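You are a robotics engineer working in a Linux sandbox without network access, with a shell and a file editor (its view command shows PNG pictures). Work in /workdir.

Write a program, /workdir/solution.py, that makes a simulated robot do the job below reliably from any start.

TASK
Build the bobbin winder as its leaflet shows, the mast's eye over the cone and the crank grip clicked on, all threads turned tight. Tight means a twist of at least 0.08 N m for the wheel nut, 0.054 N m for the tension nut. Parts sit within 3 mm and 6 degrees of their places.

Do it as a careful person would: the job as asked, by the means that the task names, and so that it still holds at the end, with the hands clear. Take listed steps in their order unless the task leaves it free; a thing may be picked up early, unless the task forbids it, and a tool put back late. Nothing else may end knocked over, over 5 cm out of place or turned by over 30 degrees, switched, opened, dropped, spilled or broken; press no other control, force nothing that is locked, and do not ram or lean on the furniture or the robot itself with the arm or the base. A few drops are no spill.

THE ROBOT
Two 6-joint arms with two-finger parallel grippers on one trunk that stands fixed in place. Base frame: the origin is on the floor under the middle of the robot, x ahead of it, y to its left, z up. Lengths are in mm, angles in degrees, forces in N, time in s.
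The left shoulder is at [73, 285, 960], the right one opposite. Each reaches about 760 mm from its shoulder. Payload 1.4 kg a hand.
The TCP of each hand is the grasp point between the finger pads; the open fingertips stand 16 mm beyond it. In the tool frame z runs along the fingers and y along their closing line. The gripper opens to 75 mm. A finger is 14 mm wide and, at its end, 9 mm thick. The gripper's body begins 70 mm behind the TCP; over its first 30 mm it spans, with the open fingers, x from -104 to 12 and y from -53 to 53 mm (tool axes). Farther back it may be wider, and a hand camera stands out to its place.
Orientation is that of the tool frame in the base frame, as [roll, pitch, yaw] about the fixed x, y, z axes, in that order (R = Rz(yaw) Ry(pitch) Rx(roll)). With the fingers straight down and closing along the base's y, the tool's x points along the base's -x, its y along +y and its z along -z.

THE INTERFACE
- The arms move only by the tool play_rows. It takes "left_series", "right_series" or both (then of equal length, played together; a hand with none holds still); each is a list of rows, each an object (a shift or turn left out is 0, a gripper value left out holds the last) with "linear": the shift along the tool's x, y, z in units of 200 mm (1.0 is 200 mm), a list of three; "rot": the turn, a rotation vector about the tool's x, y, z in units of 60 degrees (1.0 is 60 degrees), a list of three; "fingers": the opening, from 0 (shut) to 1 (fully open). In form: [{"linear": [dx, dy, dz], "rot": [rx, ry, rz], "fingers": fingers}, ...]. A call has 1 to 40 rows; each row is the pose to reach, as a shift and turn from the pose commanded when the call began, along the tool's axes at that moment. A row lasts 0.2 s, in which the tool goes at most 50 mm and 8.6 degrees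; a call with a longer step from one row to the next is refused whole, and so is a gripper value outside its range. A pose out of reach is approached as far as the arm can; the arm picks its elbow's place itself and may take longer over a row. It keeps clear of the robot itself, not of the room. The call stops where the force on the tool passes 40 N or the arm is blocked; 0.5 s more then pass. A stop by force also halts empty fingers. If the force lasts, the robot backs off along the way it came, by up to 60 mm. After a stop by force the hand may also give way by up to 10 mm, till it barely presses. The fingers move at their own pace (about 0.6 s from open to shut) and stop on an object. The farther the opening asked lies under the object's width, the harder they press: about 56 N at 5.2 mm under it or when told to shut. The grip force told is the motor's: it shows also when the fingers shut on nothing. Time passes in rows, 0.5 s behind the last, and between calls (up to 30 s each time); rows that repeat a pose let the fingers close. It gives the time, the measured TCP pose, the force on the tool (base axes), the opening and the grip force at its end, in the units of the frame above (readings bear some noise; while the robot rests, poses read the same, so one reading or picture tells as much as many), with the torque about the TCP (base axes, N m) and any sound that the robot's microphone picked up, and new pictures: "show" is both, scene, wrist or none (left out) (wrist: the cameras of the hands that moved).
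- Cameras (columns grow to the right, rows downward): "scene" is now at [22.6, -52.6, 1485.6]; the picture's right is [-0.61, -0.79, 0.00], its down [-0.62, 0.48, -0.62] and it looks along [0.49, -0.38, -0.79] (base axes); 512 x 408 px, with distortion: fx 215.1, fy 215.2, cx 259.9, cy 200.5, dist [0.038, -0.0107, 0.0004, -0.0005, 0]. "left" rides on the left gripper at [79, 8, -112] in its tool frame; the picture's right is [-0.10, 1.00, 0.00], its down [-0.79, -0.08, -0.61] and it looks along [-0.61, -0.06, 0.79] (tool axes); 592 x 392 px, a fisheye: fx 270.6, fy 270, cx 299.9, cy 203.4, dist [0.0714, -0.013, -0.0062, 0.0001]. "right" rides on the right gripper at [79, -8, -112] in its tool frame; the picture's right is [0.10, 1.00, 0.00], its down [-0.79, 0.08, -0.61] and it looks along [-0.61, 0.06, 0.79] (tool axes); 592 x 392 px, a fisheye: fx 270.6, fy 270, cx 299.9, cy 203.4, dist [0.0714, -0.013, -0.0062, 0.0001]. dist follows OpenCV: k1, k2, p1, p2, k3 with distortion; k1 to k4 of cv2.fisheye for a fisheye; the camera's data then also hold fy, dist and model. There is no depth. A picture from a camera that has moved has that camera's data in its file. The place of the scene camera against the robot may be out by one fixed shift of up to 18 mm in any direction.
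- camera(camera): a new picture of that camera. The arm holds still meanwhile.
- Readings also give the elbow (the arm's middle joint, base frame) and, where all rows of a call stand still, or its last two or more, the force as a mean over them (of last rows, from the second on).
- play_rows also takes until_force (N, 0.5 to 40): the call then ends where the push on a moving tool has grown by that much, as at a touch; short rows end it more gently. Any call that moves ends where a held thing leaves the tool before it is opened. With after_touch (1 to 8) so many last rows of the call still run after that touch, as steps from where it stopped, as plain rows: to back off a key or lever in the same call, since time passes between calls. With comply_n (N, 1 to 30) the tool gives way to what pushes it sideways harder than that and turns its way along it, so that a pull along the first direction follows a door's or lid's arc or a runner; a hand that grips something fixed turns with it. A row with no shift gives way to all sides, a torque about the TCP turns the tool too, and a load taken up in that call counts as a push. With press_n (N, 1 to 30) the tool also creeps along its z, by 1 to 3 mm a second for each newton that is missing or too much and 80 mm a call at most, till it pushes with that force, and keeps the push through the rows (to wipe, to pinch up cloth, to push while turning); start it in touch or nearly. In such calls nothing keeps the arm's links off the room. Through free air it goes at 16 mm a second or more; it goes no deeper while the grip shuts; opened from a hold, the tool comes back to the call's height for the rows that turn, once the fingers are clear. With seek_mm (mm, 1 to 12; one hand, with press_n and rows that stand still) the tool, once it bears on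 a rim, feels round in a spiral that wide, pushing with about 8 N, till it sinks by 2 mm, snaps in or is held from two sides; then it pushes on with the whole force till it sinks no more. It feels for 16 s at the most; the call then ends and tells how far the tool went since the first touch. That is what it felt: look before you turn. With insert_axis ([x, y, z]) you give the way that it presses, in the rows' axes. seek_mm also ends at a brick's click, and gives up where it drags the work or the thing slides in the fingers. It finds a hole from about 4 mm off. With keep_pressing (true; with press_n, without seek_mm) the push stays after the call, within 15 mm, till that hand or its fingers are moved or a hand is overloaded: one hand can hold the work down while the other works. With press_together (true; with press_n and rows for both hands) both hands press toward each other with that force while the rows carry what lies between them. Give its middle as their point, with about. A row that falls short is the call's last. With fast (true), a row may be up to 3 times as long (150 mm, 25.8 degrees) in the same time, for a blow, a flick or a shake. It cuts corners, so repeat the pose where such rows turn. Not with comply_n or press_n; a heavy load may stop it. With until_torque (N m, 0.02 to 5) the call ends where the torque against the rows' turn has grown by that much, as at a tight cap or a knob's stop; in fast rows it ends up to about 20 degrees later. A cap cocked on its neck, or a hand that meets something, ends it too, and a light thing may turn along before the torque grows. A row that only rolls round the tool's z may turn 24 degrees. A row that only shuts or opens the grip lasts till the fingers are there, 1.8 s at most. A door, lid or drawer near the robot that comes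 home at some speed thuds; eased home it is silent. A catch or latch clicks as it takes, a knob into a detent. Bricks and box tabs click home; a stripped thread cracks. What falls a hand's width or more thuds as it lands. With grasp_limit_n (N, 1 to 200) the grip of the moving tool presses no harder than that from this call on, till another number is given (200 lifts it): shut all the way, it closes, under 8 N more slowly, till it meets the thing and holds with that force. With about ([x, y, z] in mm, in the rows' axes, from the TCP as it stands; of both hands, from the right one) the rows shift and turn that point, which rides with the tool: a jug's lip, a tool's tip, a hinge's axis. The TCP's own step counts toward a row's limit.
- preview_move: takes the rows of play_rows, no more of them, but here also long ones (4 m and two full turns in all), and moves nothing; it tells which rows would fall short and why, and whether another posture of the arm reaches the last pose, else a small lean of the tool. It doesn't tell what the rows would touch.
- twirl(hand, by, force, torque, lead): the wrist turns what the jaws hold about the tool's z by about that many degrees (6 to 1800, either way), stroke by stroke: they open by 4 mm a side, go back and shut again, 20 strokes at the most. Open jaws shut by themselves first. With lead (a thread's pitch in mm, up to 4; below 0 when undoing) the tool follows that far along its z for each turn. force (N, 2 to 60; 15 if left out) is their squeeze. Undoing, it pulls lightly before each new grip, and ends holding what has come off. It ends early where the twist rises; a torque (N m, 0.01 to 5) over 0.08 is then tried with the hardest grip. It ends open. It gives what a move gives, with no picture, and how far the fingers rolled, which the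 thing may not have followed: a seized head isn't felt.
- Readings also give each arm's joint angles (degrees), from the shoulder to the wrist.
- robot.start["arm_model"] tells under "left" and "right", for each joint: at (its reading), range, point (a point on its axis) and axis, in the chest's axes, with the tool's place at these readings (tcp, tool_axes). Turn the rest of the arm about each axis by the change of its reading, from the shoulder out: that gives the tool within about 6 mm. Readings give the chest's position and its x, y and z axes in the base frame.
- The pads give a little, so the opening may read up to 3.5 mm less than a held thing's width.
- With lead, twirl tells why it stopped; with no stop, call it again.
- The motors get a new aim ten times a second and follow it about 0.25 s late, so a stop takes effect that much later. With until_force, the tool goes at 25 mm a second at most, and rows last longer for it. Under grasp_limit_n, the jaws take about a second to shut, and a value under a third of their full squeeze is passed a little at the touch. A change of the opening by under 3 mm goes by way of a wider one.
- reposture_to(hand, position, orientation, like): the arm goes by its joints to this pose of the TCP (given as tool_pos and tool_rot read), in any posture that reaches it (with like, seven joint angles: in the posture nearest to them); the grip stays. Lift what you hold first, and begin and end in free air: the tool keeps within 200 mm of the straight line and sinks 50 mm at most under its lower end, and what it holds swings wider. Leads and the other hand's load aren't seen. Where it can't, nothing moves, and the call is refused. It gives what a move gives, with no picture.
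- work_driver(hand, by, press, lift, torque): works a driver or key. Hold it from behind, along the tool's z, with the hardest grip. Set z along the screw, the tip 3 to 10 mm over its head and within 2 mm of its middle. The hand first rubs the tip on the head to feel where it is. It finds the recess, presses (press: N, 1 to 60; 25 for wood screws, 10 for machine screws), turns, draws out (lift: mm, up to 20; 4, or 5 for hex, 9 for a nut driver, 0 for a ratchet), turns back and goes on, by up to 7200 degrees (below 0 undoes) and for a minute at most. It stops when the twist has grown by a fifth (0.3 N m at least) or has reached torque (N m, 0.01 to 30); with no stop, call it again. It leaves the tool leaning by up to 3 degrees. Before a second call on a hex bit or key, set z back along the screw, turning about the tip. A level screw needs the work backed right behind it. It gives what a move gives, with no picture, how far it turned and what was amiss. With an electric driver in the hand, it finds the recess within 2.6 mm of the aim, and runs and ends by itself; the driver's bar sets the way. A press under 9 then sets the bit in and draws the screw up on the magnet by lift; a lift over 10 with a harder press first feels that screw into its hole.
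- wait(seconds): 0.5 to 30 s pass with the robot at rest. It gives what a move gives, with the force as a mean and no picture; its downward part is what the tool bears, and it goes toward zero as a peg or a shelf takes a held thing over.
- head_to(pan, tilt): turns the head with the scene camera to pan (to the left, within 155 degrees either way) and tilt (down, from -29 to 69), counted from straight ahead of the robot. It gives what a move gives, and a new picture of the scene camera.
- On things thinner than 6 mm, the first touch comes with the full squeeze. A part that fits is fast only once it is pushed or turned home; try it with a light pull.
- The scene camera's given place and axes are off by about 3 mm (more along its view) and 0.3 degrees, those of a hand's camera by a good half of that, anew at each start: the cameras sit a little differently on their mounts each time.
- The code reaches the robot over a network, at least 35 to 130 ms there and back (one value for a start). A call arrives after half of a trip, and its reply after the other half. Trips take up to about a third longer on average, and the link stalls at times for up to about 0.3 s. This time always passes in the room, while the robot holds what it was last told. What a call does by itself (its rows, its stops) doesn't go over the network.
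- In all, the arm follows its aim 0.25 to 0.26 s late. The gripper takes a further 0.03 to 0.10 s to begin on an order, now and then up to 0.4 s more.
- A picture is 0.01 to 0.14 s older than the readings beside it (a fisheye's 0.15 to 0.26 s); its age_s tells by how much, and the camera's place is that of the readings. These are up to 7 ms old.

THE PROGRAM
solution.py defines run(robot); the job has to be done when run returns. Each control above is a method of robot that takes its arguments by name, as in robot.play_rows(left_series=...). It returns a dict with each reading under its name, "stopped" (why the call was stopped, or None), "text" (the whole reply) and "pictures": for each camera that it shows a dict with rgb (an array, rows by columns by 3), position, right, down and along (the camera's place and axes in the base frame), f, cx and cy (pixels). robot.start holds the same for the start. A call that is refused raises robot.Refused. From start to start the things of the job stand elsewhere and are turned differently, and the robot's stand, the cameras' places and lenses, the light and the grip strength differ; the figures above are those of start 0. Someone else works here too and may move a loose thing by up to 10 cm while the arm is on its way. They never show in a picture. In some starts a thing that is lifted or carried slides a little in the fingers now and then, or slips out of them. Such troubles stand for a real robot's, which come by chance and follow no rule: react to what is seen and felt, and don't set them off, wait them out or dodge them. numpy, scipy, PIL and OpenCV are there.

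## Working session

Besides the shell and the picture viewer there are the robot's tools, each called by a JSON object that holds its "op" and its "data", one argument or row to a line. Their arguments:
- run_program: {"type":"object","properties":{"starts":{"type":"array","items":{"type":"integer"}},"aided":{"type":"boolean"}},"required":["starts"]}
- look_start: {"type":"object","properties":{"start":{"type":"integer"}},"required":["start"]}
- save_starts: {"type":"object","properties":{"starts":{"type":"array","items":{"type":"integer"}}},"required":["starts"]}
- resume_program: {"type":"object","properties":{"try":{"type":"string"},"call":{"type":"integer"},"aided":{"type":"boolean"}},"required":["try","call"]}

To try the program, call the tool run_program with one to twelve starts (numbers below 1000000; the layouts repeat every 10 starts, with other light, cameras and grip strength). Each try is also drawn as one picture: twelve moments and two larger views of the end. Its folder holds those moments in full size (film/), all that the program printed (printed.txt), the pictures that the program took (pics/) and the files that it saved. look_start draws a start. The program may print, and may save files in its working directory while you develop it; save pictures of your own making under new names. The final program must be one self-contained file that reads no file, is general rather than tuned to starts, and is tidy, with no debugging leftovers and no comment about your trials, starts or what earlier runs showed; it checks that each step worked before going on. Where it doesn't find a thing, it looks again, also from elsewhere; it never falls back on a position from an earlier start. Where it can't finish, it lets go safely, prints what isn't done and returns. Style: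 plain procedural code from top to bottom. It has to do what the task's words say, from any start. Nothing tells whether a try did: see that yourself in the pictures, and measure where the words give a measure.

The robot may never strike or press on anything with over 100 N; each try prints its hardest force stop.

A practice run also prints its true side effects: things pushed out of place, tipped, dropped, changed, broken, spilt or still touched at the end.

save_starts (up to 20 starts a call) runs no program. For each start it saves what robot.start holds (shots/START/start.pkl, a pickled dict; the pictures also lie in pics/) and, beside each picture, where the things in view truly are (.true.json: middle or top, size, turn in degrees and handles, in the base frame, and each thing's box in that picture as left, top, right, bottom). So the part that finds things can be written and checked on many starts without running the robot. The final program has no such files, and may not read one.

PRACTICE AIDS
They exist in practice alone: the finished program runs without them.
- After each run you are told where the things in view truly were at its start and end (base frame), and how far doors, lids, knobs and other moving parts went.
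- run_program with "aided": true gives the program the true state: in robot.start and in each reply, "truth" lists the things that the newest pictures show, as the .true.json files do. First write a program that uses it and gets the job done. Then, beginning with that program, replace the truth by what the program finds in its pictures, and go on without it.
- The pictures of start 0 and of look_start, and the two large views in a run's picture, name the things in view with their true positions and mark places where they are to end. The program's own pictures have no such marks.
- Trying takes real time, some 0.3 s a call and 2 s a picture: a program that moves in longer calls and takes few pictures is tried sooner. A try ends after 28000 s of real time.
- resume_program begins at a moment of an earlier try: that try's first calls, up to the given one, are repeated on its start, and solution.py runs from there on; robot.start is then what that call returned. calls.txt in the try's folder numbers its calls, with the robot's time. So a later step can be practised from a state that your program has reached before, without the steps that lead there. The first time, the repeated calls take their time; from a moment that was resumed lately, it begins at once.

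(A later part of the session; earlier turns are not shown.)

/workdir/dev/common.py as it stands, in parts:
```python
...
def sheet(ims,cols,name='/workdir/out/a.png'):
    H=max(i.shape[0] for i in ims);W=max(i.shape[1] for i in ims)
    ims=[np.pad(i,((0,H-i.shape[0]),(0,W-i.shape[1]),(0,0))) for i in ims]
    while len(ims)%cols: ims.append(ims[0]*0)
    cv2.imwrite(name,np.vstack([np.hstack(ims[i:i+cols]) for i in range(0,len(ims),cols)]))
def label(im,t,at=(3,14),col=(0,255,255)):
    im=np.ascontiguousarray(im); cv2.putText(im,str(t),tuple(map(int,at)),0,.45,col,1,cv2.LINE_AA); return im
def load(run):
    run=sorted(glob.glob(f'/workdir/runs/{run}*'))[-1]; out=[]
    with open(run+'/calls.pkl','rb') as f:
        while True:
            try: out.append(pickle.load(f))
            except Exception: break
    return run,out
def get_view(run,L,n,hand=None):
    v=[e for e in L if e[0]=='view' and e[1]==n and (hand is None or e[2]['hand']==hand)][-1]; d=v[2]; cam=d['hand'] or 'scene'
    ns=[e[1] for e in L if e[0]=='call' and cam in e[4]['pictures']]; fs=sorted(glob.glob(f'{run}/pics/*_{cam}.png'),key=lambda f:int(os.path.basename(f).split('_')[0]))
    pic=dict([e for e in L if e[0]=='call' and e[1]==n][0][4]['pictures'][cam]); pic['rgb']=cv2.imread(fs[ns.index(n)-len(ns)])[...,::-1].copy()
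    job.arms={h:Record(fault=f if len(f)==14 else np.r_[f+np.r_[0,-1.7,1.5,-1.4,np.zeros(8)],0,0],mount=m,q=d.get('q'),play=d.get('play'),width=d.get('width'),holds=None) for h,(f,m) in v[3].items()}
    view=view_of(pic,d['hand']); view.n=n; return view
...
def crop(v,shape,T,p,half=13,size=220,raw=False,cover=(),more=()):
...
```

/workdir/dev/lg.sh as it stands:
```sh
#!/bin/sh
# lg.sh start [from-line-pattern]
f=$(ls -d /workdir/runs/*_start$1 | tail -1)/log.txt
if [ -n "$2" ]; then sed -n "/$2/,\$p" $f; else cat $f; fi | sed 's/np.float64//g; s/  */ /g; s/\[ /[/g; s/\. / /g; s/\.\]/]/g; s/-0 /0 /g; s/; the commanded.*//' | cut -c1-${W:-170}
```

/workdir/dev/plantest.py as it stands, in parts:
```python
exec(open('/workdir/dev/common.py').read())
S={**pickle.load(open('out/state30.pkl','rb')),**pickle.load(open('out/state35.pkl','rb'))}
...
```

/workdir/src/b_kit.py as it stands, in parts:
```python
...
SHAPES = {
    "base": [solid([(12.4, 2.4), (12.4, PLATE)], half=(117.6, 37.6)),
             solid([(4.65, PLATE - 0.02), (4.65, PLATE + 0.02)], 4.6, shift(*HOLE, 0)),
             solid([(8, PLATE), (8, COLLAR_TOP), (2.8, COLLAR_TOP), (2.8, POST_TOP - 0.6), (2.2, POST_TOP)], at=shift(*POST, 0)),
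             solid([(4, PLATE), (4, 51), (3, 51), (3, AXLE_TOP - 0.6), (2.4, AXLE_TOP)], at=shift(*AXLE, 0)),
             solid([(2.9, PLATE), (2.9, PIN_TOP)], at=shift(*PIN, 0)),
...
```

{"op": "run_program", "data": {
  "starts": [60,62,63,64,67],
  "aided": true
}}

```text
start 60: the program ran to its end; ended at 523 s after 275 calls; force stops 0; side effects: bw knob is still touched; picture: runs/024_start60/film.png
truly, at the start (base frame, mm): winder base middle [572.0, -241.0, 772.0], turned -82.0 degrees; thrust washer middle [402.0, -104.0, 755.0], turned -80.0 degrees; drive wheel middle [468.0, -608.0, 753.0], turned 116.0 degrees; winder spindle middle [496.0, -476.0, 758.0], turned 66.0 degrees; rubber tyre middle [407.0, -299.0, 744.0], turned -126.0 degrees; plastic bobbin middle [342.0, -234.0, 746.0], turned -16.0 degrees; tension disc middle [412.0, -163.0, 755.0], turned -80.0 degrees; tension disc middle [422.0, -222.0, 755.0], turned -80.0 degrees; tension spring middle [383.0, -387.0, 748.0], turned 47.0 degrees; cone rod middle [589.0, -444.0, 788.0], turned -81.0 degrees; cone seat middle [356.0, -513.0, 754.0], turned 75.0 degrees; winding cone middle [280.0, -401.0, 788.0], turned 39.0 degrees; thread mast middle [524.0, -548.0, 748.0], turned 77.0 degrees; wheel nut middle [424.0, -436.0, 745.0], turned 25.0 degrees; crank grip middle [459.0, -349.0, 757.0], turned 119.0 degrees; tension nut middle [296.0, -256.0, 745.0], turned -93.0 degrees
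truly, at the end (base frame, mm): winder base middle [572.0, -241.0, 772.0], turned -82.0 degrees; thrust washer middle [579.0, -292.0, 763.0], turned 173.0 degrees; drive wheel middle [579.0, -293.0, 778.0], turned -129.0 degrees; winder spindle middle [496.0, -476.0, 758.0], turned 66.0 degrees; rubber tyre middle [407.0, -299.0, 744.0], turned -126.0 degrees; plastic bobbin middle [342.0, -234.0, 746.0], turned -16.0 degrees; tension disc middle [412.0, -163.0, 755.0], turned -80.0 degrees; tension disc middle [422.0, -222.0, 755.0], turned -80.0 degrees; tension spring middle [383.0, -387.0, 748.0], turned 47.0 degrees; cone rod middle [589.0, -444.0, 788.0], turned -81.0 degrees; cone seat middle [356.0, -513.0, 754.0], turned 75.0 degrees; winding cone middle [280.0, -401.0, 788.0], turned 39.0 degrees; thread mast middle [524.0, -548.0, 748.0], turned 77.0 degrees; wheel nut middle [424.0, -436.0, 745.0], turned 25.0 degrees; crank grip middle [563.0, -262.0, 821.0], turned 90.0 degrees; tension nut middle [296.0, -256.0, 745.0], turned -93.0 degrees
washer:1 wheel:0 
crank grip [1, 0, 0, 0, 0, 0, 0, 0, 0, 0, 0, 0, 0, 0, 0, 0, 0, 0, 0, 0]

start 62: the program ran to its end; ended at 865 s after 290 calls; force stops 0; side effects: bw knob is still touched; picture: runs/024_start62/film.png
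truly, at the start (base frame, mm): winder base middle [544.0, 168.0, 772.0], turned 141.0 degrees; thrust washer middle [368.0, 122.0, 755.0], turned -43.0 degrees; drive wheel middle [632.0, -73.0, 753.0], turned -133.0 degrees; winder spindle middle [456.0, -102.0, 758.0], turned -34.0 degrees; rubber tyre middle [388.0, -8.0, 744.0], turned -118.0 degrees; plastic bobbin middle [293.0, 42.0, 746.0], turned 127.0 degrees; tension disc middle [411.0, 81.0, 755.0], turned -43.0 degrees; tension disc middle [455.0, 39.0, 755.0], turned -43.0 degrees; tension spring middle [475.0, 104.0, 748.0], turned 170.0 degrees; cone rod middle [690.0, 64.0, 788.0], turned -41.0 degrees; cone seat middle [540.0, -34.0, 754.0], turned 119.0 degrees; winding cone middle [526.0, -196.0, 788.0], turned 33.0 degrees; thread mast middle [692.0, -200.0, 748.0], turned 101.0 degrees; wheel nut middle [445.0, -36.0, 745.0], turned -64.0 degrees; crank grip middle [335.0, 221.0, 757.0], turned 14.0 degrees; tension nut middle [658.0, -183.0, 745.0], turned -73.0 degrees
truly, at the end (base frame, mm): winder base middle [544.0, 168.0, 772.0], turned 141.0 degrees; drive wheel middle [504.0, 202.0, 778.0], turned -39.0 degrees; winder spindle middle [456.0, -102.0, 758.0], turned -34.0 degrees; rubber tyre middle [388.0, -8.0, 744.0], turned -118.0 degrees; plastic bobbin middle [293.0, 42.0, 746.0], turned 127.0 degrees; tension disc middle [411.0, 81.0, 755.0], turned -43.0 degrees; tension disc middle [455.0, 39.0, 755.0], turned -43.0 degrees; tension spring middle [475.0, 104.0, 748.0], turned 170.0 degrees; cone rod middle [690.0, 64.0, 788.0], turned -41.0 degrees; cone seat middle [540.0, -34.0, 754.0], turned 119.0 degrees; winding cone middle [526.0, -196.0, 788.0], turned 33.0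 degrees; thread mast middle [692.0, -200.0, 748.0], turned 101.0 degrees; wheel nut middle [445.0, -36.0, 745.0], turned -64.0 degrees; crank grip middle [487.0, 173.0, 819.0], turned 67.0 degrees; tension nut middle [658.0, -183.0, 745.0], turned -73.0 degrees; disc board middle [411.0, 81.0, 746.0], turned -43.0 degrees
washer:0 wheel:0 
crank grip [0, 1, 'x', 'x', 'x', 'x', 'x', 'x', 'x', 'x', 'x', 'x', 3, 3, 1, 0, 0, 0, 0, 0]

start 63: the program ran to its end; ended at 453 s after 185 calls; force stops 0; side effects: bw pin is still touched; picture: runs/024_start63/film.png
truly, at the start (base frame, mm): winder base middle [487.0, -197.0, 772.0], turned -90.0 degrees; thrust washer middle [340.0, -14.0, 755.0], turned -81.0 degrees; drive wheel middle [343.0, -314.0, 753.0], turned -98.0 degrees; winder spindle middle [208.0, -16.0, 758.0], turned 98.0 degrees; rubber tyre middle [215.0, -149.0, 744.0], turned 131.0 degrees; plastic bobbin middle [262.0, -315.0, 746.0], turned 50.0 degrees; tension disc middle [349.0, -73.0, 755.0], turned -81.0 degrees; tension disc middle [358.0, -133.0, 755.0], turned -81.0 degrees; tension spring middle [247.0, -240.0, 748.0], turned 157.0 degrees; cone rod middle [490.0, -403.0, 788.0], turned -89.0 degrees; cone seat middle [313.0, -211.0, 754.0], turned 174.0 degrees; winding cone middle [288.0, -473.0, 788.0], turned 137.0 degrees; thread mast middle [428.0, -465.0, 748.0], turned -136.0 degrees; wheel nut middle [352.0, 73.0, 745.0], turned -74.0 degrees; crank grip middle [474.0, -4.0, 757.0], turned 34.0 degrees; tension nut middle [213.0, -345.0, 745.0], turned 145.0 degrees
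truly, at the end (base frame, mm): winder base middle [487.0, -197.0, 772.0], turned -90.0 degrees; thrust washer middle [340.0, -14.0, 755.0], turned -81.0 degrees; drive wheel middle [343.0, -314.0, 753.0], turned -98.0 degrees; winder spindle middle [208.0, -16.0, 758.0], turned 98.0 degrees; rubber tyre middle [215.0, -149.0, 744.0], turned 131.0 degrees; plastic bobbin middle [262.0, -315.0, 746.0], turned 50.0 degrees; tension disc middle [349.0, -73.0, 755.0], turned -81.0 degrees; tension disc middle [358.0, -133.0, 755.0], turned -81.0 degrees; cone rod middle [483.0, -102.0, 818.0], turned -52.0 degrees; cone seat middle [313.0, -211.0, 754.0], turned 174.0 degrees; winding cone middle [288.0, -473.0, 788.0], turned 137.0 degrees; thread mast middle [428.0, -465.0, 748.0], turned -136.0 degrees; wheel nut middle [352.0, 73.0, 745.0], turned -74.0 degrees; crank grip middle [474.0, -4.0, 757.0], turned 34.0 degrees; tension nut middle [213.0, -345.0, 745.0], turned 145.0 degrees; disc board middle [349.0, -73.0, 746.0], turned -81.0 degrees
rod [0, 0, 0, 0, 1, 1, 0, 1, 2, 0, 3, 0, 0, 0, 0, 1, 0, 3, 0, 0]

start 64: the program ran to its end; ended at 200 s after 76 calls; force stops 0; side effects: bw spindle is still touched; picture: runs/024_start64/film.png
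truly, at the start (base frame, mm): winder base middle [552.0, 203.0, 772.0], turned -48.0 degrees; thrust washer middle [338.0, 206.0, 755.0], turned -45.0 degrees; drive wheel middle [575.0, -41.0, 753.0], turned 77.0 degrees; winder spindle middle [356.0, 59.0, 758.0], turned -127.0 degrees; rubber tyre middle [393.0, 295.0, 744.0], turned -150.0 degrees; plastic bobbin middle [313.0, 82.0, 746.0], turned 162.0 degrees; tension disc middle [380.0, 163.0, 755.0], turned -45.0 degrees; tension disc middle [423.0, 121.0, 755.0], turned -45.0 degrees; tension spring middle [551.0, -161.0, 748.0], turned -141.0 degrees; cone rod middle [681.0, 81.0, 788.0], turned -39.0 degrees; cone seat middle [497.0, 51.0, 754.0], turned 132.0 degrees; winding cone middle [619.0, -138.0, 788.0], turned 131.0 degrees; thread mast middle [664.0, -70.0, 749.0], turned 81.0 degrees; wheel nut middle [258.0, 188.0, 745.0], turned 70.0 degrees; crank grip middle [430.0, 194.0, 757.0], turned -174.0 degrees; tension nut middle [663.0, 16.0, 745.0], turned -163.0 degrees
truly, at the end (base frame, mm): winder base middle [552.0, 203.0, 772.0], turned -48.0 degrees; thrust washer middle [338.0, 206.0, 755.0], turned -45.0 degrees; drive wheel middle [575.0, -41.0, 753.0], turned 77.0 degrees; winder spindle middle [391.0, -5.0, 798.0], turned -118.0 degrees; rubber tyre middle [393.0, 295.0, 744.0], turned -150.0 degrees; plastic bobbin middle [313.0, 82.0, 746.0], turned 162.0 degrees; tension disc middle [380.0, 163.0, 755.0], turned -45.0 degrees; tension disc middle [423.0, 121.0, 755.0], turned -45.0 degrees; tension spring middle [551.0, -161.0, 748.0], turned -141.0 degrees; cone rod middle [681.0, 81.0, 788.0], turned -39.0 degrees; cone seat middle [497.0, 51.0, 754.0], turned 132.0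 degrees; winding cone middle [619.0, -138.0, 788.0], turned 131.0 degrees; thread mast middle [664.0, -70.0, 749.0], turned 81.0 degrees; wheel nut middle [258.0, 188.0, 745.0], turned 70.0 degrees; crank grip middle [430.0, 194.0, 757.0], turned -174.0 degrees; tension nut middle [663.0, 16.0, 745.0], turned -163.0 degrees
^^^^^^^^^^^^^^^^^^^^^^^^^^^^^^^^^^^^^^^^^^^^^^^^^^^^^^^^^^^^^^^^^^^^^^^^^^^^^^^^^^^^^^^^^^^^^^^^^
  File "solution.py", line 2083, in trials
    travel(hand, over(16*UP)); mouth,miss=measure(hand,part,step); drift=np.zeros(3)
    ~~~~~~^^^^^^^^^^^^^^^^^^^
  File "solution.py", line 544, in travel
    raise Trouble(f"no free way for the {hand} arm")
<run_path>.Trouble: no free way for the left arm

start 67: the program ran to its end; ended at 743 s after 300 calls; force stops 0; side effects: bw knob is still touched; picture: runs/024_start67/film.png
truly, at the start (base frame, mm): winder base middle [522.0, -210.0, 772.0], turned 72.0 degrees; thrust washer middle [390.0, -170.0, 755.0], turned -90.0 degrees; drive wheel middle [421.0, -620.0, 753.0], turned -175.0 degrees; winder spindle middle [270.0, -196.0, 758.0], turned 98.0 degrees; rubber tyre middle [356.0, -527.0, 744.0], turned -84.0 degrees; plastic bobbin middle [364.0, -92.0, 746.0], turned 90.0 degrees; tension disc middle [390.0, -230.0, 755.0], turned -90.0 degrees; tension disc middle [390.0, -290.0, 755.0], turned -90.0 degrees; tension spring middle [507.0, -611.0, 748.0], turned 75.0 degrees; cone rod middle [577.0, -500.0, 788.0], turned -94.0 degrees; cone seat middle [365.0, -367.0, 754.0], turned -65.0 degrees; winding cone middle [504.0, -404.0, 788.0], turned -48.0 degrees; thread mast middle [366.0, -508.0, 748.0], turned -156.0 degrees; wheel nut middle [318.0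, -102.0, 745.0], turned -124.0 degrees; crank grip middle [329.0, -197.0, 757.0], turned 177.0 degrees; tension nut middle [440.0, -412.0, 745.0], turned 163.0 degrees
truly, at the end (base frame, mm): winder base middle [522.0, -210.0, 772.0], turned 72.0 degrees; thrust washer middle [538.0, -160.0, 763.0], turned -134.0 degrees; drive wheel middle [538.0, -160.0, 778.0], turned -105.0 degrees; winder spindle middle [270.0, -196.0, 758.0], turned 98.0 degrees; rubber tyre middle [356.0, -527.0, 744.0], turned -84.0 degrees; plastic bobbin middle [364.0, -92.0, 746.0], turned 90.0 degrees; tension disc middle [390.0, -230.0, 755.0], turned -90.0 degrees; tension disc middle [390.0, -290.0, 755.0], turned -90.0 degrees; cone seat middle [365.0, -367.0, 754.0], turned -65.0 degrees; winding cone middle [504.0, -404.0, 788.0], turned -48.0 degrees; thread mast middle [366.0, -508.0, 748.0], turned -156.0 degrees; wheel nut middle [318.0, -102.0, 745.0], turned -124.0 degrees; crank grip middle [496.0, -163.0, 791.0], turned 177.0 degrees; tension nut middle [440.0, -412.0, 745.0], turned 163.0 degrees; disc board middle [390.0, -230.0, 746.0], turned -90.0 degrees; strap ring middle [480.0, -5.0, 755.0], turned -90.0 degrees
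washer:1 wheel:0
```

```bash
cd /workdir; for s in 60 62 67; do echo == $s; W=210 dev/lg.sh $s "STEP 0" | grep -v " see " | cut -d' ' -f1,3- | head -62; done
```

```text
== 60
[49 STEP 0 washer 0
[51 pick washer right tilt 25 at [-1 4 15]
[58 picked w 20.2 sc 0.73 slip [-0.4 -0.1 0 0.1 -0.2 0.2] err [1.5 -0.6 -1.1 0 1 ]
[60 near [-0.4 -0.3 16.2] true [-0.7 -1.2 16.5 1 -20 ] lean 0.1 slip [0.1 -0.1 0.1] sc 0.73 0.77 F [-1 1 -0]
[62 near [1.1 -0.3 4.5] true [0.5 -0.3 5.5 1 -20 ] lean 0.3 slip [0.1 -0.2 0.1] sc 0.72 0.77 F [0 0 0]
[64 touch [-1.4 0.4 -5.9] true [-1.5 0 -5.5 1 -20 ] lean 0.5 slip [0 -0.2 0.2] sc 0.76 0.8 F [0 0 2]
[65 touch [-1.4 0.4 -5.9] true [-1.5 0 -5.5 1 -20 ] lean 0.4 slip [0 -0.2 0.2] sc 0.77 0.79 F [0 0 2]
[67 touch [-1.3 1.3 -6 ] true [-1.4 1 -5.5 0 -20 ] lean 0.3 slip [-0.1 -0.2 0.2] sc 0.72 0.78 F [-2 0 3]
[70 touch [-0.4 2.1 -5.9] true [-1.2 2 -5.5 0 -20 ] lean 0.4 slip [-0.1 -0.2 0.2] sc 0.75 0.78 F [-1 0 5]
[73 touch [0.2 2.1 -6 ] true [-0.2 1.8 -5.5 0 -20 ] lean 0.2 slip [0 -0.1 0.1] sc 0.72 0.77 F [0 -1 3]
[76 touch [0.1 2.1 -6 ] true [-0.2 1.8 -5.5 0 -20 ] lean 0.2 slip [0 -0.1 0.2] sc 0.71 0.77 F [1 0 3]
[79 touch [0.2 2.1 -6 ] true [-0.2 1.8 -5.5 0 -20 ] lean 0.1 slip [0.1 -0.1 0.2] sc 0.71 0.77 F [-1 -1 2]
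[82 touch [0.4 2.1 -5.9] true [-0.2 1.8 -5.5 0 -20 ] lean 0.4 slip [0 -0.1 0.2] sc 0.72 0.76 F [-1 0 3]
[82 TROUBLE the washer is stuck over its seat
[90 laid washer [500 -418 740] err [-1.6 1.8 -0.5 0 -122 ]
[90 STEP 0 washer 1
[92 pick washer right tilt 25 at [-4 1 15]
[101 picked w 20.2 sc 0.71 slip [-0.1 -0.4 0 0.1 0.1 0 ] err [0.3 0.7 -1.1 0 -123 ]
[103 near [1.2 0.7 14.7] true [0.6 0.7 15.5 1 -106 ] lean 0.2 slip [0 0.1 -0.1] sc 0.76 0.78 F [0 -1 0]
[105 near [0.5 0.2 5.8] true [0.5 -0.3 6.5 1 -106 ] lean 0.3 slip [0.1 0.1 0 ] sc 0.73 0.78 F [0 0 0]
[107 touch [-0.3 0.4 -6.8] true [-0.5 -0.2 -6.5 0 -106 ] lean 0.0 slip [0 0 0] sc 0.78 0.77 F [1 -1 0]
[108 touch [-0.3 0.4 -6.9] true [-0.5 -0.2 -6.5 0 -106 ] lean 0.0 slip [0 0 0] sc 0.78 0.78 F [1 -1 0]
[113 touch [-0.4 0.8 -37.5] true [-0.5 -0.2 -36.5 0 -106 ] lean 0.5 slip [0.1 0.1 0 ] sc 0.8 0.72 F [0 -1 3]
[117 mounted washer 0.63 87 [51.7 -0.1 20.2] lean 0.5
[117 seated True true [-0.5 -0.2 20.5 0 -106 ]
[117 CHECKPOINT washer
[117 STEP 1 wheel 0
[119 pick wheel right tilt 46 at [2 6 29]
[135 picked w 24.8 sc 0.41 slip [-1.8 0.5 0 -0.3 -0.9 0.1] err [0.3 2.7 -2.2 0 -160 ]
[137 near [1.2 -2.3 10.5] true [0.3 -1.3 11 3 -62 ] lean 0.9 slip [-0.5 -0.8 0 ] sc 0.39 0.72 F [-1 0 -2]
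[139 near [-0.3 -1.1 3 ] true [-0.5 -0.2 4 2 -61 ] lean 0.3 slip [-0.4 -0.9 0 ] sc 0.4 0.71 F [0 0 -1]
[141 touch [-0.3 0.2 -6.6] true [-1.4 1 -6 3 -61 ] lean 0.8 slip [-0.2 -0.8 0 ] sc 0.35 0.68 F [0 0 1]
[142 touch [-0.3 0.3 -6.6] true [-1.4 1 -6 3 -61 ] lean 0.4 slip [-0.3 -0.9 0 ] sc 0.35 0.69 F [0 0 1]
[144 touch [-0.2 0.4 -6.7] true [-0.4 0.8 -6 2 -61 ] lean 0.3 slip [-0.3 -0.8 0.1] sc 0.36 0.69 F [-4 -2 6]
[149 touch [0.5 -1 -31.9] true [-0.5 -0.2 -31 3 -61 ] lean 0.6 slip [-0.5 -0.8 0.1] sc 0.43 0.67 F [-4 0 2]
[153 mounted wheel 0.69 562 [52.2 -0.6 24.8] lean 0.1
[153 seated True true [-0.5 -0.2 25 0 -61 ]
[153 CHECKPOINT wheel
[155 pick crank grip right tilt 10 at [-2 0 34]
[163 picked w 14.7 sc 0.82 slip [-0.2 0.1 0 0.4 -0.4 0.4] err [0.6 1.5 -1 1 -158 ]
[165 near [-0.6 -1.4 16 ] true [-1.1 -1 16.1 0 170 ] lean 0.1 slip [0.3 -0.4 0.3] sc 0.8 0.68 F [-1 0 -1]
[167 near [0.3 -0.1 4.2] true [0.1 -0.4 4 1 170 ] lean 0.3 slip [0.3 -0.3 0.4] sc 0.78 0.7 F [0 -1 0]
[170 TRIAL [0 0] (1.5, 2.5, 0.2, 3) IN 1 [0.3 1.5 1 ] [0.5 1.3 -0.6] [-0.1 -2.3 -9.2]
[171 touch [-0.4 -2.7 -9.3] true [-1 -2.3 -9.9 1 170 ] lean 1.1 slip [0.4 -0.3 0.4] sc 0.74 0.69 F [1 0 0]
[176 TRIAL [1 0] (2.5, 2.5, 0.2, 3) IN 0 [-0.4 -0.1 1.4] [-0.1 -4.2 -10.1]
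[177 touch [-0.4 -4.3 -10.1] true [-0.4 -4.3 -10.2 2 170 ] lean 1.4 slip [0.3 -0.3 0.4] sc 0.79 0.71 F [0 0 -1]
[182 TRIAL [-0.5 0.9] (1.5, 4.0, 0.2, 3) IN 0 [-0.2 1.3 0.9] [-0.3 -3.3 -9.4]
[186 near [-1.5 -2.1 2.4] true [-2.2 -1.8 1.8 1 170 ] lean 0.3 slip [0.4 -0.3 0.3] sc 0.83 0.7 F [1 0 -0]
[188 TRIAL [-0.5 -0.9] (2.0, 2.5, 0.0, 3) IN 0 [-2.2 -2.8 -0.9] [-2.1 -4.5 -8.4]
[193 TRIAL [0 0] (2.0, 2.5, 0.2, 2) IN 0 [-1.9 0.2 -0.4] [-1.6 -4.4 -11.8]
[198 TRIAL [1 0] (2.0, 2.5, 0.2, 5) IN 0 [-0.5 0.7 -0.4] [0.2 -5.7 -13 ]
[202 near [0.7 -1 2.7] true [0.8 -1.1 2.7 1 170 ] lean 0.1 slip [0.4 -0.3 0.3] sc 0.84 0.68 F [3 0 -0]
[204 TRIAL [1 0] (1.5, 2.5, 0.2, 3) IN 0 [0.8 1.5 3.8] [0.4 -4.8 -10.8]
[209 TRIAL [-0.5 0.9] (2.5, 2.5, 0.2, 3) IN 0 [-1.2 0.6 -0.6] [-1.6 -4.7 -11.2]
[214 TRIAL [-0.5 -0.9] (1.5, 4.0, 0.2, 3) IN 0 [-0.7 -0.6 3.3] [-0.4 -5.5 -10.6]
[218 near [-0.2 0.8 5 ] true [0 0.1 4.7 0 171 ] lean 0.2 slip [0.4 -0.3 0.3] sc 0.82 0.69 F [0 0 0]
[220 TRIAL [0 0] (2.0, 2.5, 0.0, 3) IN 0 [-0.4 0.9 2.6] [-0.3 -3.9 -8.6]
[225 TRIAL [1 0] (2.0, 2.5, 0.2, 2) IN 0 [-0.4 2.6 3.9] [-0.9 -6.7 -12.9]
[230 TRIAL [-0.5 0.9] (2.0, 2.5, 0.2, 5) IN 0 [-0.9 2.1 0.8] [-1.5 -4.6 -11.2]
[234 near [-1.2 0.1 1.9] true [-0.9 -0.8 0.7 1 171 ] lean 0.6 slip [0.4 -0.2 0.4] sc 0.8 0.62 F [2 0 1]
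[236 TRIAL [-0.5 0.9] (1.5, 2.5, 0.2, 3) IN 0 [-2 0.5 0.6] [-1.8 -3.6 -9.8]
[241 TRIAL [-0.5 -0.9] (2.5, 2.5, 0.2, 3) IN 0 [-1.4 -0.2 0.5] [-1.3 -4.6 -10.1]
== 62
[53 STEP 0 washer 0
[55 pick washer left tilt 25 at [4 0 15]
[65 picked w 20.7 sc 0.61 slip [0 0.7 0 0 0.1 -0.1] err [0 -1.2 -0.7 0 176 ]
[67 near [-0.9 0.1 15.2] true [-0.9 -1.1 15.5 1 -150 ] lean 0.8 slip [0 0.1 0 ] sc 0.63 0.6 F [-1 0 0]
[69 near [0 -0.5 4.3] true [0.5 -1.3 4.5 0 -150 ] lean 0.2 slip [-0.1 0 0.1] sc 0.69 0.61 F [0 1 -0]
[71 touch [0.3 0.1 -6.7] true [0.6 0.2 -6.5 0 -150 ] lean 0.6 slip [-0.1 0.1 0.1] sc 0.64 0.6 F [1 -1 1]
[72 touch [0.4 0.1 -7.1] true [0.6 0.2 -6.5 0 -150 ] lean 0.5 slip [-0.2 0 0.1] sc 0.64 0.58 F [1 -1 1]
[77 touch [-0.2 -0.9 -34.5] true [0.5 -1.3 -34.5 0 -150 ] lean 0.5 slip [0 -0.2 -0.1] sc 0.49 0.55 F [-2 1 6]
[80 touch [-0.6 -0.5 -34.4] true [-0.1 -0.5 -34.5 0 -150 ] lean 0.7 slip [0 -0.1 0 ] sc 0.58 0.56 F [-2 0 5]
[83 touch [-0.6 -0.4 -34.3] true [-0.1 -0.5 -33.5 0 -150 ] lean 0.8 slip [-0.1 -0.1 0 ] sc 0.6 0.57 F [-1 0 2]
[87 mounted washer 0.68 86 [52.1 0 20.3] lean 0.5
[87 seated True true [-0.1 -0.5 20.5 0 -150 ]
[87 CHECKPOINT washer
[87 STEP 1 wheel 0
[89 pick wheel left tilt 50 at [7 0 29]
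[106 picked w 24.6 sc 0.54 slip [-0.2 0 -0.1 0.1 0.1 0.1] err [2.1 -0.5 0 1 87 ]
[108 near [1.5 0.4 12.7] true [1.4 0.8 13 0 -170 ] lean 0.4 slip [-0.1 0 0.1] sc 0.52 0.64 F [0 0 -0]
[110 near [-0.6 2 3.9] true [-0.6 1.7 4 1 -171 ] lean 0.5 slip [-0.1 0 0.1] sc 0.55 0.65 F [-1 1 0]
[112 touch [-0.2 -0.5 -7.3] true [-0.1 -0.5 -7 1 -170 ] lean 0.4 slip [0 0 0.1] sc 0.55 0.64 F [0 0 0]
[113 touch [-0.2 -0.4 -7.3] true [-0.1 -0.5 -7 1 -170 ] lean 0.4 slip [0.1 0.1 0.1] sc 0.58 0.65 F [0 0 0]
[118 touch [0.3 -0.8 -32.4] true [-0.1 -0.5 -32 1 -170 ] lean 0.3 slip [0.2 -0.2 0.1] sc 0.59 0.61 F [0 -1 2]
[122 mounted wheel 0.68 578 [52.1 0.1 25 ] lean 0.6
[122 seated True true [-0.1 -0.5 25 0 -170 ]
[122 CHECKPOINT wheel
[124 pick crank grip left tilt 5 at [0 1 34]
[131 picked w 15.2 sc 0.83 slip [0.1 0 0 0 0 0 ] err [0 -1.2 0.3 1 -127 ]
[133 near [0.3 -0.5 15.8] true [0.4 -0.3 15.8 0 -72 ] lean 0.2 slip [-0.1 0.2 -0.1] sc 0.78 0.71 F [-1 0 0]
[135 near [-0.5 -0.7 4.8] true [-0.5 -1.3 5 0 -72 ] lean 0.4 slip [-0.2 0.1 -0.1] sc 0.78 0.72 F [0 -1 0]
[137 TRIAL [0 0] (1.5, 2.5, 0.2, 3) IN 0 [-1 -1.2 2.4] [2.8 -0.1 -7.9]
[138 touch [2.8 -1 -8.1] true [2.7 -0.9 -8.2 1 -72 ] lean 1.0 slip [-0.1 0.1 -0.1] sc 0.78 0.71 F [0 0 1]
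[144 TRIAL [1 0] (2.5, 2.5, 0.2, 3) IN 1 [1.2 -0.3 0.9] [1.3 -0.4 -1.1] [3.6 -0.2 -6.8]
[145 touch [3.7 -1.4 -6.9] true [2.9 -1.3 -7 1 -72 ] lean 1.1 slip [-0.2 0.1 0 ] sc 0.7 0.7 F [2 -1 0]
[154 TRIAL [-0.5 0.9] (1.5, 4.0, 0.2, 3) out 4 [0.1 -1.2 0.7] [0.5 -1 -1 ] [1.2 -1 -1.3] [1.8 -0.4 -1.6] [1.4 -0.7 -1.8] [0.8 -0.4 -1.4]
[158 near [-0.6 -1.6 4.4] true [0 -1.8 4.6 0 -72 ] lean 0.4 slip [-0.1 0.1 0 ] sc 0.78 0.68 F [0 1 0]
[164 TRIAL [-0.5 -0.9] (2.0, 2.5, 0.0, 3) out 4 [-1.2 -0.8 0.9] [-0.7 -0.6 -1.3] [-0.4 -1.1 -1 ] [-0.2 -1.1 -1.1] [-0.2 -1.5 -1.1] [-0.1 -1.8 -1 ]
[173 TRIAL [0 0] (2.0, 2.5, 0.2, 2) out 4 [-0.9 -0.8 1.4] [0.4 -0.8 -1.4] [1.6 -0.8 -0.8] [1.3 -0.5 -0.8] [1.9 -0.2 -1.6] [1.5 -0.4 -1.1]
[182 TRIAL [1 0] (2.0, 2.5, 0.2, 5) out 4 [0.6 -1 0.6] [1.1 -0.7 -1.4] [0.4 -0.8 -1 ] [2.4 0 -1.3] [0.9 -0.5 -1.2] [0.9 -0.2 -1.5]
[186 near [0.4 -0.3 4.9] true [0.7 0.2 5.4 0 -73 ] lean 0.1 slip [-0.2 0.2 -0.1] sc 0.77 0.68 F [0 0 0]
[192 TRIAL [1 0] (1.5, 2.5, 0.2, 3) out 4 [1.4 -1.4 -0.3] [1.5 -1 -1.7] [1.2 -1.2 -1.4] [0.7 -1.5 -1.4] [1.8 -0.8 -1.2] [1.8 -0.8 -1.6]
[201 TRIAL [-0.5 0.9] (2.5, 2.5, 0.2, 3) out 4 [-0.6 -1.3 1.9] [0.4 -0.9 -1.7] [1.2 -0.4 -1.5] [0.3 -0.8 -1.3] [0.1 -1.4 -1.4] [0.2 -1.1 -1.4]
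[210 TRIAL [-0.5 -0.9] (1.5, 4.0, 0.2, 3) out 4 [-0.6 -1.8 1.5] [0.2 -1.1 -1.7] [0.7 -1.4 -1.8] [-0.6 -1.2 -1.7] [0.2 -1.5 -1.5] [0.3 -1.7 -1.8]
[214 near [-0.8 -1 4.6] true [-1.1 -1.1 5.3 0 -73 ] lean 0.3 slip [-0.2 0.1 0 ] sc 0.77 0.7 F [0 0 -0]
[220 TRIAL [0 0] (2.0, 2.5, 0.0, 3) out 4 [-0.9 -1.3 2.4] [0.5 -1.1 -1.7] [0.4 -0.8 -1.4] [0.6 -1.3 -1.5] [0.5 -1.4 -1.6] [0.7 -1.6 -1.5]
[229 TRIAL [1 0] (2.0, 2.5, 0.2, 2) out 4 [1.1 -0.6 1.1] [1.2 -0.6 -1.5] [0.8 -0.8 -1.1] [1.1 -0.4 -1.3] [1.8 0.5 -1.5] [1.5 0.6 -1.3]
[238 TRIAL [-0.5 0.9] (2.0, 2.5, 0.2, 5) out 4 [0.7 -0.3 1.2] [0.2 -0.8 -1.6] [0 0.2 -1.8] [-0.1 0.5 -1.5] [-0.6 0.7 -1.3] [-0.3 0.3 -1.4]
[242 near [-1.7 -1.5 5 ] true [-1.2 -1.2 5.2 0 -73 ] lean 0.2 slip [-0.2 0.2 0 ] sc 0.75 0.7 F [1 1 1]
[247 TRIAL [-0.5 0.9] (1.5, 2.5, 0.2, 3) IN 3 [-0.5 -1.9 1 ] [0.4 -1.3 -1.8] [0.8 -1.7 -1.7] [0.1 -1.8 -1.6] [0.1 -1.6 -2 ]
[255 TRIAL [-0.5 -0.9] (2.5, 2.5, 0.2, 3) IN 3 [-0.5 -2.5 0 ] [-0.2 -1.8 -1.8] [-0.2 -2.3 -1.6] [0 -2.2 -1.4] [-0.4 -2.3 -2 ]
[261 TRIAL [0 0] (1.5, 4.0, 0.2, 3) IN 1 [0 -2.4 1 ] [0.6 -1.7 -1.7] [0.5 -1.7 -2 ]
[265 near [-1.1 -1.4 5 ] true [-1.3 -1.2 6.1 0 -74 ] lean 0.3 slip [-0.2 0.2 0 ] sc 0.79 0.69 F [-1 0 -1]
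[267 TRIAL [1 0] (2.0, 2.5, 0.0, 3) IN 0 [0.7 -1 -0.2] [0.9 -1.2 -2.1]
[272 TRIAL [-0.5 0.9] (2.0, 2.5, 0.2, 2) IN 0 [-0.3 -1.2 0.5] [-0.2 -0.8 -2.2]
[277 TRIAL [-0.5 -0.9] (2.0, 2.5, 0.2, 5) IN 0 [-1 -0.9 1.1] [-0.6 -1.3 -2 ]
[281 near [0.3 0.4 4.5] true [0.3 0.1 4.9 0 -74 ] lean 0.2 slip [-0.2 0.3 0 ] sc 0.76 0.69 F [0 0 -0]
[283 TRIAL [1.2 1 ] seek IN 0 [-0.2 -1.1 1.2] [1.6 -0.3 -2.3]
[288 TRIAL [1.2 1 ] seek IN 0 [0.7 -0.7 1.6] [1.4 -0.6 -2.1]
[290 END cpu 78.51
== 67
[45 STEP 0 washer 0
[47 pick washer right tilt 25 at [-1 4 15]
[64 picked w 20.1 sc 0.72 slip [-0.4 -0.1 0 0.3 -0.5 0.8] err [0.9 -0.5 -0.8 0 -162 ]
[66 near [-0.8 0.7 16.4] true [-0.5 -0.1 15.5 1 -160 ] lean 0.5 slip [0.2 -0.4 0.7] sc 0.72 0.71 F [-1 1 0]
[68 near [1.6 0.1 3.9] true [2.7 -0.1 3.5 1 -160 ] lean 0.6 slip [0.2 -0.4 0.7] sc 0.69 0.72 F [0 1 0]
[70 touch [0.4 -2.9 1 ] true [1.7 -3.6 0.5 0 -160 ] lean 0.2 slip [0.2 -0.4 0.6] sc 0.67 0.73 F [-1 -1 4]
[72 touch [0.5 2.3 -4.9] true [1.1 1.5 -5.5 0 -160 ] lean 0.5 slip [0 -0.4 0.8] sc 0.81 0.67 F [0 0 1]
[73 touch [0.5 2.3 -4.8] true [1.1 1.5 -5.5 0 -160 ] lean 0.6 slip [0 -0.4 0.8] sc 0.79 0.68 F [0 0 1]
[75 touch [1.3 1.4 -4.9] true [2.4 0.9 -5.5 0 -160 ] lean 0.4 slip [0.1 -0.4 0.7] sc 0.77 0.67 F [0 -1 4]
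[78 touch [1.2 -0.3 -5.1] true [1.8 -0.4 -5.5 0 -161 ] lean 0.1 slip [0.1 -0.4 0.7] sc 0.74 0.69 F [-1 -1 5]
[81 touch [1.5 -0.8 -5.3] true [1.8 -0.4 -5.5 0 -172 ] lean 0.5 slip [0.2 -0.2 0.5] sc 0.78 0.71 F [-2 0 2]
[84 touch [1.2 -0.9 -5.3] true [1.8 -0.4 -5.5 0 -172 ] lean 0.5 slip [0.2 -0.2 0.5] sc 0.77 0.69 F [-1 0 1]
[87 touch [2 -0.6 -5.5] true [1.8 -0.4 -5.5 0 -172 ] lean 0.5 slip [0.2 -0.2 0.5] sc 0.76 0.56 F [0 -1 1]
[90 touch [1.5 -0.9 -5.4] true [1.8 -0.4 -5.5 0 -172 ] lean 0.4 slip [0.2 -0.2 0.5] sc 0.8 0.69 F [-1 0 1]
[90 TROUBLE the washer is stuck over its seat
[98 laid washer [293 -591 740] err [-0.5 -0.2 -0.5 0 95 ]
[98 STEP 0 washer 1
[100 pick washer right tilt 25 at [-2 3 15]
[112 picked w 20.1 sc 0.72 slip [0 0 0 0 0.2 -0.3] err [0.5 1.9 -2.8 0 95 ]
[114 near [1.4 -3.9 20.8] true [2 -4.5 20.5 1 168 ] lean 0.6 slip [0 0.2 -0.3] sc 0.71 0.73 F [0 1 -0]
[116 near [-0.7 -1.3 5.1] true [-0.1 -1 5.5 0 167 ] lean 0.5 slip [-0.1 0.2 -0.2] sc 0.73 0.56 F [-1 0 1]
[118 touch [0.3 1.1 -5.4] true [1.4 0.5 -5.5 0 168 ] lean 0.2 slip [-0.1 0.2 -0.2] sc 0.78 0.72 F [-1 -1 1]
[119 touch [0.3 1.1 -5.4] true [1.4 0.5 -5.5 0 168 ] lean 0.2 slip [-0.1 0.2 -0.2] sc 0.76 0.71 F [-1 -1 1]
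[124 touch [0.1 0.5 -36.8] true [1.4 0.5 -36.5 0 168 ] lean 0.5 slip [0 0.2 -0.3] sc 0.77 0.66 F [-1 0 5]
[128 mounted washer 0.71 87 [52.3 0.4 20.3] lean 0.5
[128 seated True true [0.5 0.2 20.5 0 168 ]
[128 CHECKPOINT washer
[128 STEP 1 wheel 0
[130 pick wheel right tilt 31 at [4 0 30]
[141 picked w 24.8 sc 0.73 slip [-0.1 -0.3 0 -0.4 0 0.5] err [-0.1 2.3 -2.8 0 113 ]
[143 near [0 1.5 14.6] true [0.5 0.2 14 0 -170 ] lean 0.4 slip [-0.3 -0.1 0.4] sc 0.71 0.78 F [2 1 -1]
[145 near [-1 0.4 4.6] true [-1.4 -0.4 4 0 -170 ] lean 0.3 slip [-0.2 0 0.5] sc 0.73 0.6 F [0 0 -0]
[147 touch [0.6 1.6 -5.5] true [1.1 1.5 -6 0 -170 ] lean 0.1 slip [-0.2 0 0.5] sc 0.73 0.75 F [0 0 1]
[148 touch [0.6 1.6 -5.5] true [1.1 1.5 -6 0 -170 ] lean 0.1 slip [-0.2 0 0.5] sc 0.73 0.75 F [0 0 1]
[153 touch [0.3 1 -31.7] true [0.5 0.2 -32 0 -169 ] lean 0.3 slip [-0.2 0 0.5] sc 0.63 0.72 F [-2 -1 3]
[157 mounted wheel 0.68 579 [52.2 0.8 25.4] lean 0.2
[157 seated True true [0.5 0.2 25 0 -169 ]
[157 CHECKPOINT wheel
[159 pick crank grip right tilt 10 at [-1 -1 34]
[168 picked w 15.2 sc 0.62 slip [0 0 0 0 0 -0] err [1.6 0.1 0.4 2 106 ]
[170 near [1 0.4 16.1] true [1.2 1.1 16.3 2 98 ] lean 0.5 slip [0.3 -0.2 0.3] sc 0.53 0.77 F [2 1 0]
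[172 near [-1.1 -0.9 5 ] true [-0.7 -0.7 5.2 2 98 ] lean 0.1 slip [0.3 0.1 0.4] sc 0.57 0.74 F [1 1 0]
[175 TRIAL [0 0] (1.5, 2.5, 0.2, 3) IN 1 [-1.6 0.7 -0.2] [-1.8 0.6 -1 ] [-1.7 -0.8 -8.4]
[176 touch [-0.4 -0.7 -8.3] true [-0.1 -0.9 -8.6 2 98 ] lean 0.9 slip [0.2 0.2 0.5] sc 0.63 0.78 F [0 1 0]
[185 TRIAL [1 0] (2.5, 2.5, 0.2, 3) out 4 [0.6 -0.8 1.5] [0.7 -0.2 -1 ] [1.1 -0.1 -1.1] [0.7 -1.4 -0.8] [0.5 -1 -1.2] [2.2 -2.2 -0.8]
[186 touch [3.9 -2.4 0.2] true [3.4 -2 0.1 1 99 ] lean 1.0 slip [0.2 0.4 0.5] sc 0.69 0.75 F [1 0 1]
[195 TRIAL [-0.5 0.9] (1.5, 4.0, 0.2, 3) IN 4 [0.5 -0.6 2 ] [-0.5 0.3 -0.9] [0.1 0.1 -0.6] [0 0.2 -0.7] [0.1 0.5 -0.8] [-1.5 -0.2 -11 ]
[199 near [0 -0.8 5.7] true [-0.2 0.1 5.3 1 100 ] lean 0.3 slip [0.3 0.5 0.5] sc 0.67 0.76 F [0 0 -1]
[201 TRIAL [-0.5 -0.9] (2.0, 2.5, 0.0, 3) IN 0 [-0.3 -0.3 1.8] [-1.1 -1.3 -6.9]
[207 TRIAL [0 0] (2.0, 2.5, 0.2, 2) IN 1 [0.4 -2 2.4] [-0.1 -1.4 -0.9] [-1.1 -1.7 -6.6]
[216 TRIAL [1 0] (2.0, 2.5, 0.2, 5) out 4 [2 -0.1 1.1] [1.1 0 -0.7] [1.5 -0.8 -0.7] [1.3 0.1 -0.5] [-0.1 -0.9 -0.7] [1.5 -0.8 -0.7]
[220 near [2.5 1.6 5.3] true [2.3 2.3 5.3 1 101 ] lean 0.3 slip [0.2 0.5 0.5] sc 0.72 0.76 F [0 1 1]
[222 TRIAL [1 0] (1.5, 2.5, 0.2, 3) IN 0 [1.9 0.8 1.4] [1.1 0.7 -7.2]
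[227 TRIAL [-0.5 0.9] (2.5, 2.5, 0.2, 3) IN 0 [0.5 0.1 2 ] [0.4 0.2 -1.9]
[232 TRIAL [-0.5 -0.9] (1.5, 4.0, 0.2, 3) IN 0 [0.3 -1 2 ] [-0.8 0.3 -7.8]
[236 near [0.7 -1.2 4.7] true [1 -0.7 4.2 1 101 ] lean 0.6 slip [0.3 0.5 0.5] sc 0.64 0.76 F [1 0 0]
[239 TRIAL [0 0] (2.0, 2.5, 0.0, 3) IN 1 [-0.3 1 0.3] [-0.8 0.5 -1.1] [0.1 -0.1 -6.7]
[245 TRIAL [1 0] (2.0, 2.5, 0.2, 2) IN 1 [0.4 -1.1 3.7] [-0.5 0.5 -1 ] [0.1 -0.3 -8.5]
[251 TRIAL [-0.5 0.9] (2.0, 2.5, 0.2, 5) IN 1 [-0.5 1.3 0.4] [-1.1 0.8 -0.9] [-1.2 -0.7 -8.1]
[255 near [0.3 0.3 4.6] true [0.2 1 4.1 1 102 ] lean 0.0 slip [0.1 0.5 0.5] sc 0.71 0.77 F [0 0 0]
[258 TRIAL [-0.5 0.9] (1.5, 2.5, 0.2, 3) IN 1 [-0.9 0.3 1.5] [-1.6 0 -0.9] [-1.4 -1.1 -6.3]
[263 TRIAL [-0.5 -0.9] (2.5, 2.5, 0.2, 3) IN 0 [-0.1 -2.2 1.4] [-1.7 -1 -8 ]
```

```bash
cd /workdir; cat > dev/zoom.py <<'E'
# zoom.py kind[,kind] half run:n1,n2 ... : crops round the foot of the first kind's last fit (RAW=1 without fits)
exec(open('/workdir/dev/common.py').read())
kinds=sys.argv[1].replace('_',' ').split(','); half=float(sys.argv[2]); ims=[]; size=int(os.environ.get('SIZE',300))
for arg in sys.argv[3:]:
    run,L=load(arg.split(':')[0])
    for n in map(int,arg.split(':')[1].split(',')):
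        n=max(e[1] for e in L if e[0]=='view' and e[1]<=n); v=get_view(run,L,n); last={}
        for e in L:
            if e[0]=='fit' and e[1]==n and isinstance(e[2],str) and e[2] in kinds and e[5]>=last.get(e[2],(0,)*6)[5]: last[e[2]]=e
        es=[last[k] for k in kinds if k in last]
        if not es: continue
        e=es[0]; v.T=e[7]
        ims.append(label(crop(v,SHAPES[e[2]],e[4],(0,0,float(os.environ.get('Z',0))),half,size,bool(os.environ.get('RAW')),e[8],[(SHAPES[x[2]],x[4],x[8]) for x in es[1:]]),f'{run[-2:]} {n} '+' '.join(f'{x[5]:.2f}' for x in es)))
sheet(ims,int(os.environ.get('COLS',5))); print('ok')
E
RAW=1 python dev/zoom.py crank_grip,wheel 25 024_start60:165,167,171,177,186 024_start62:135,138,145,158,242 024_start67:172,176,186,199,255
```

```text
ok
```

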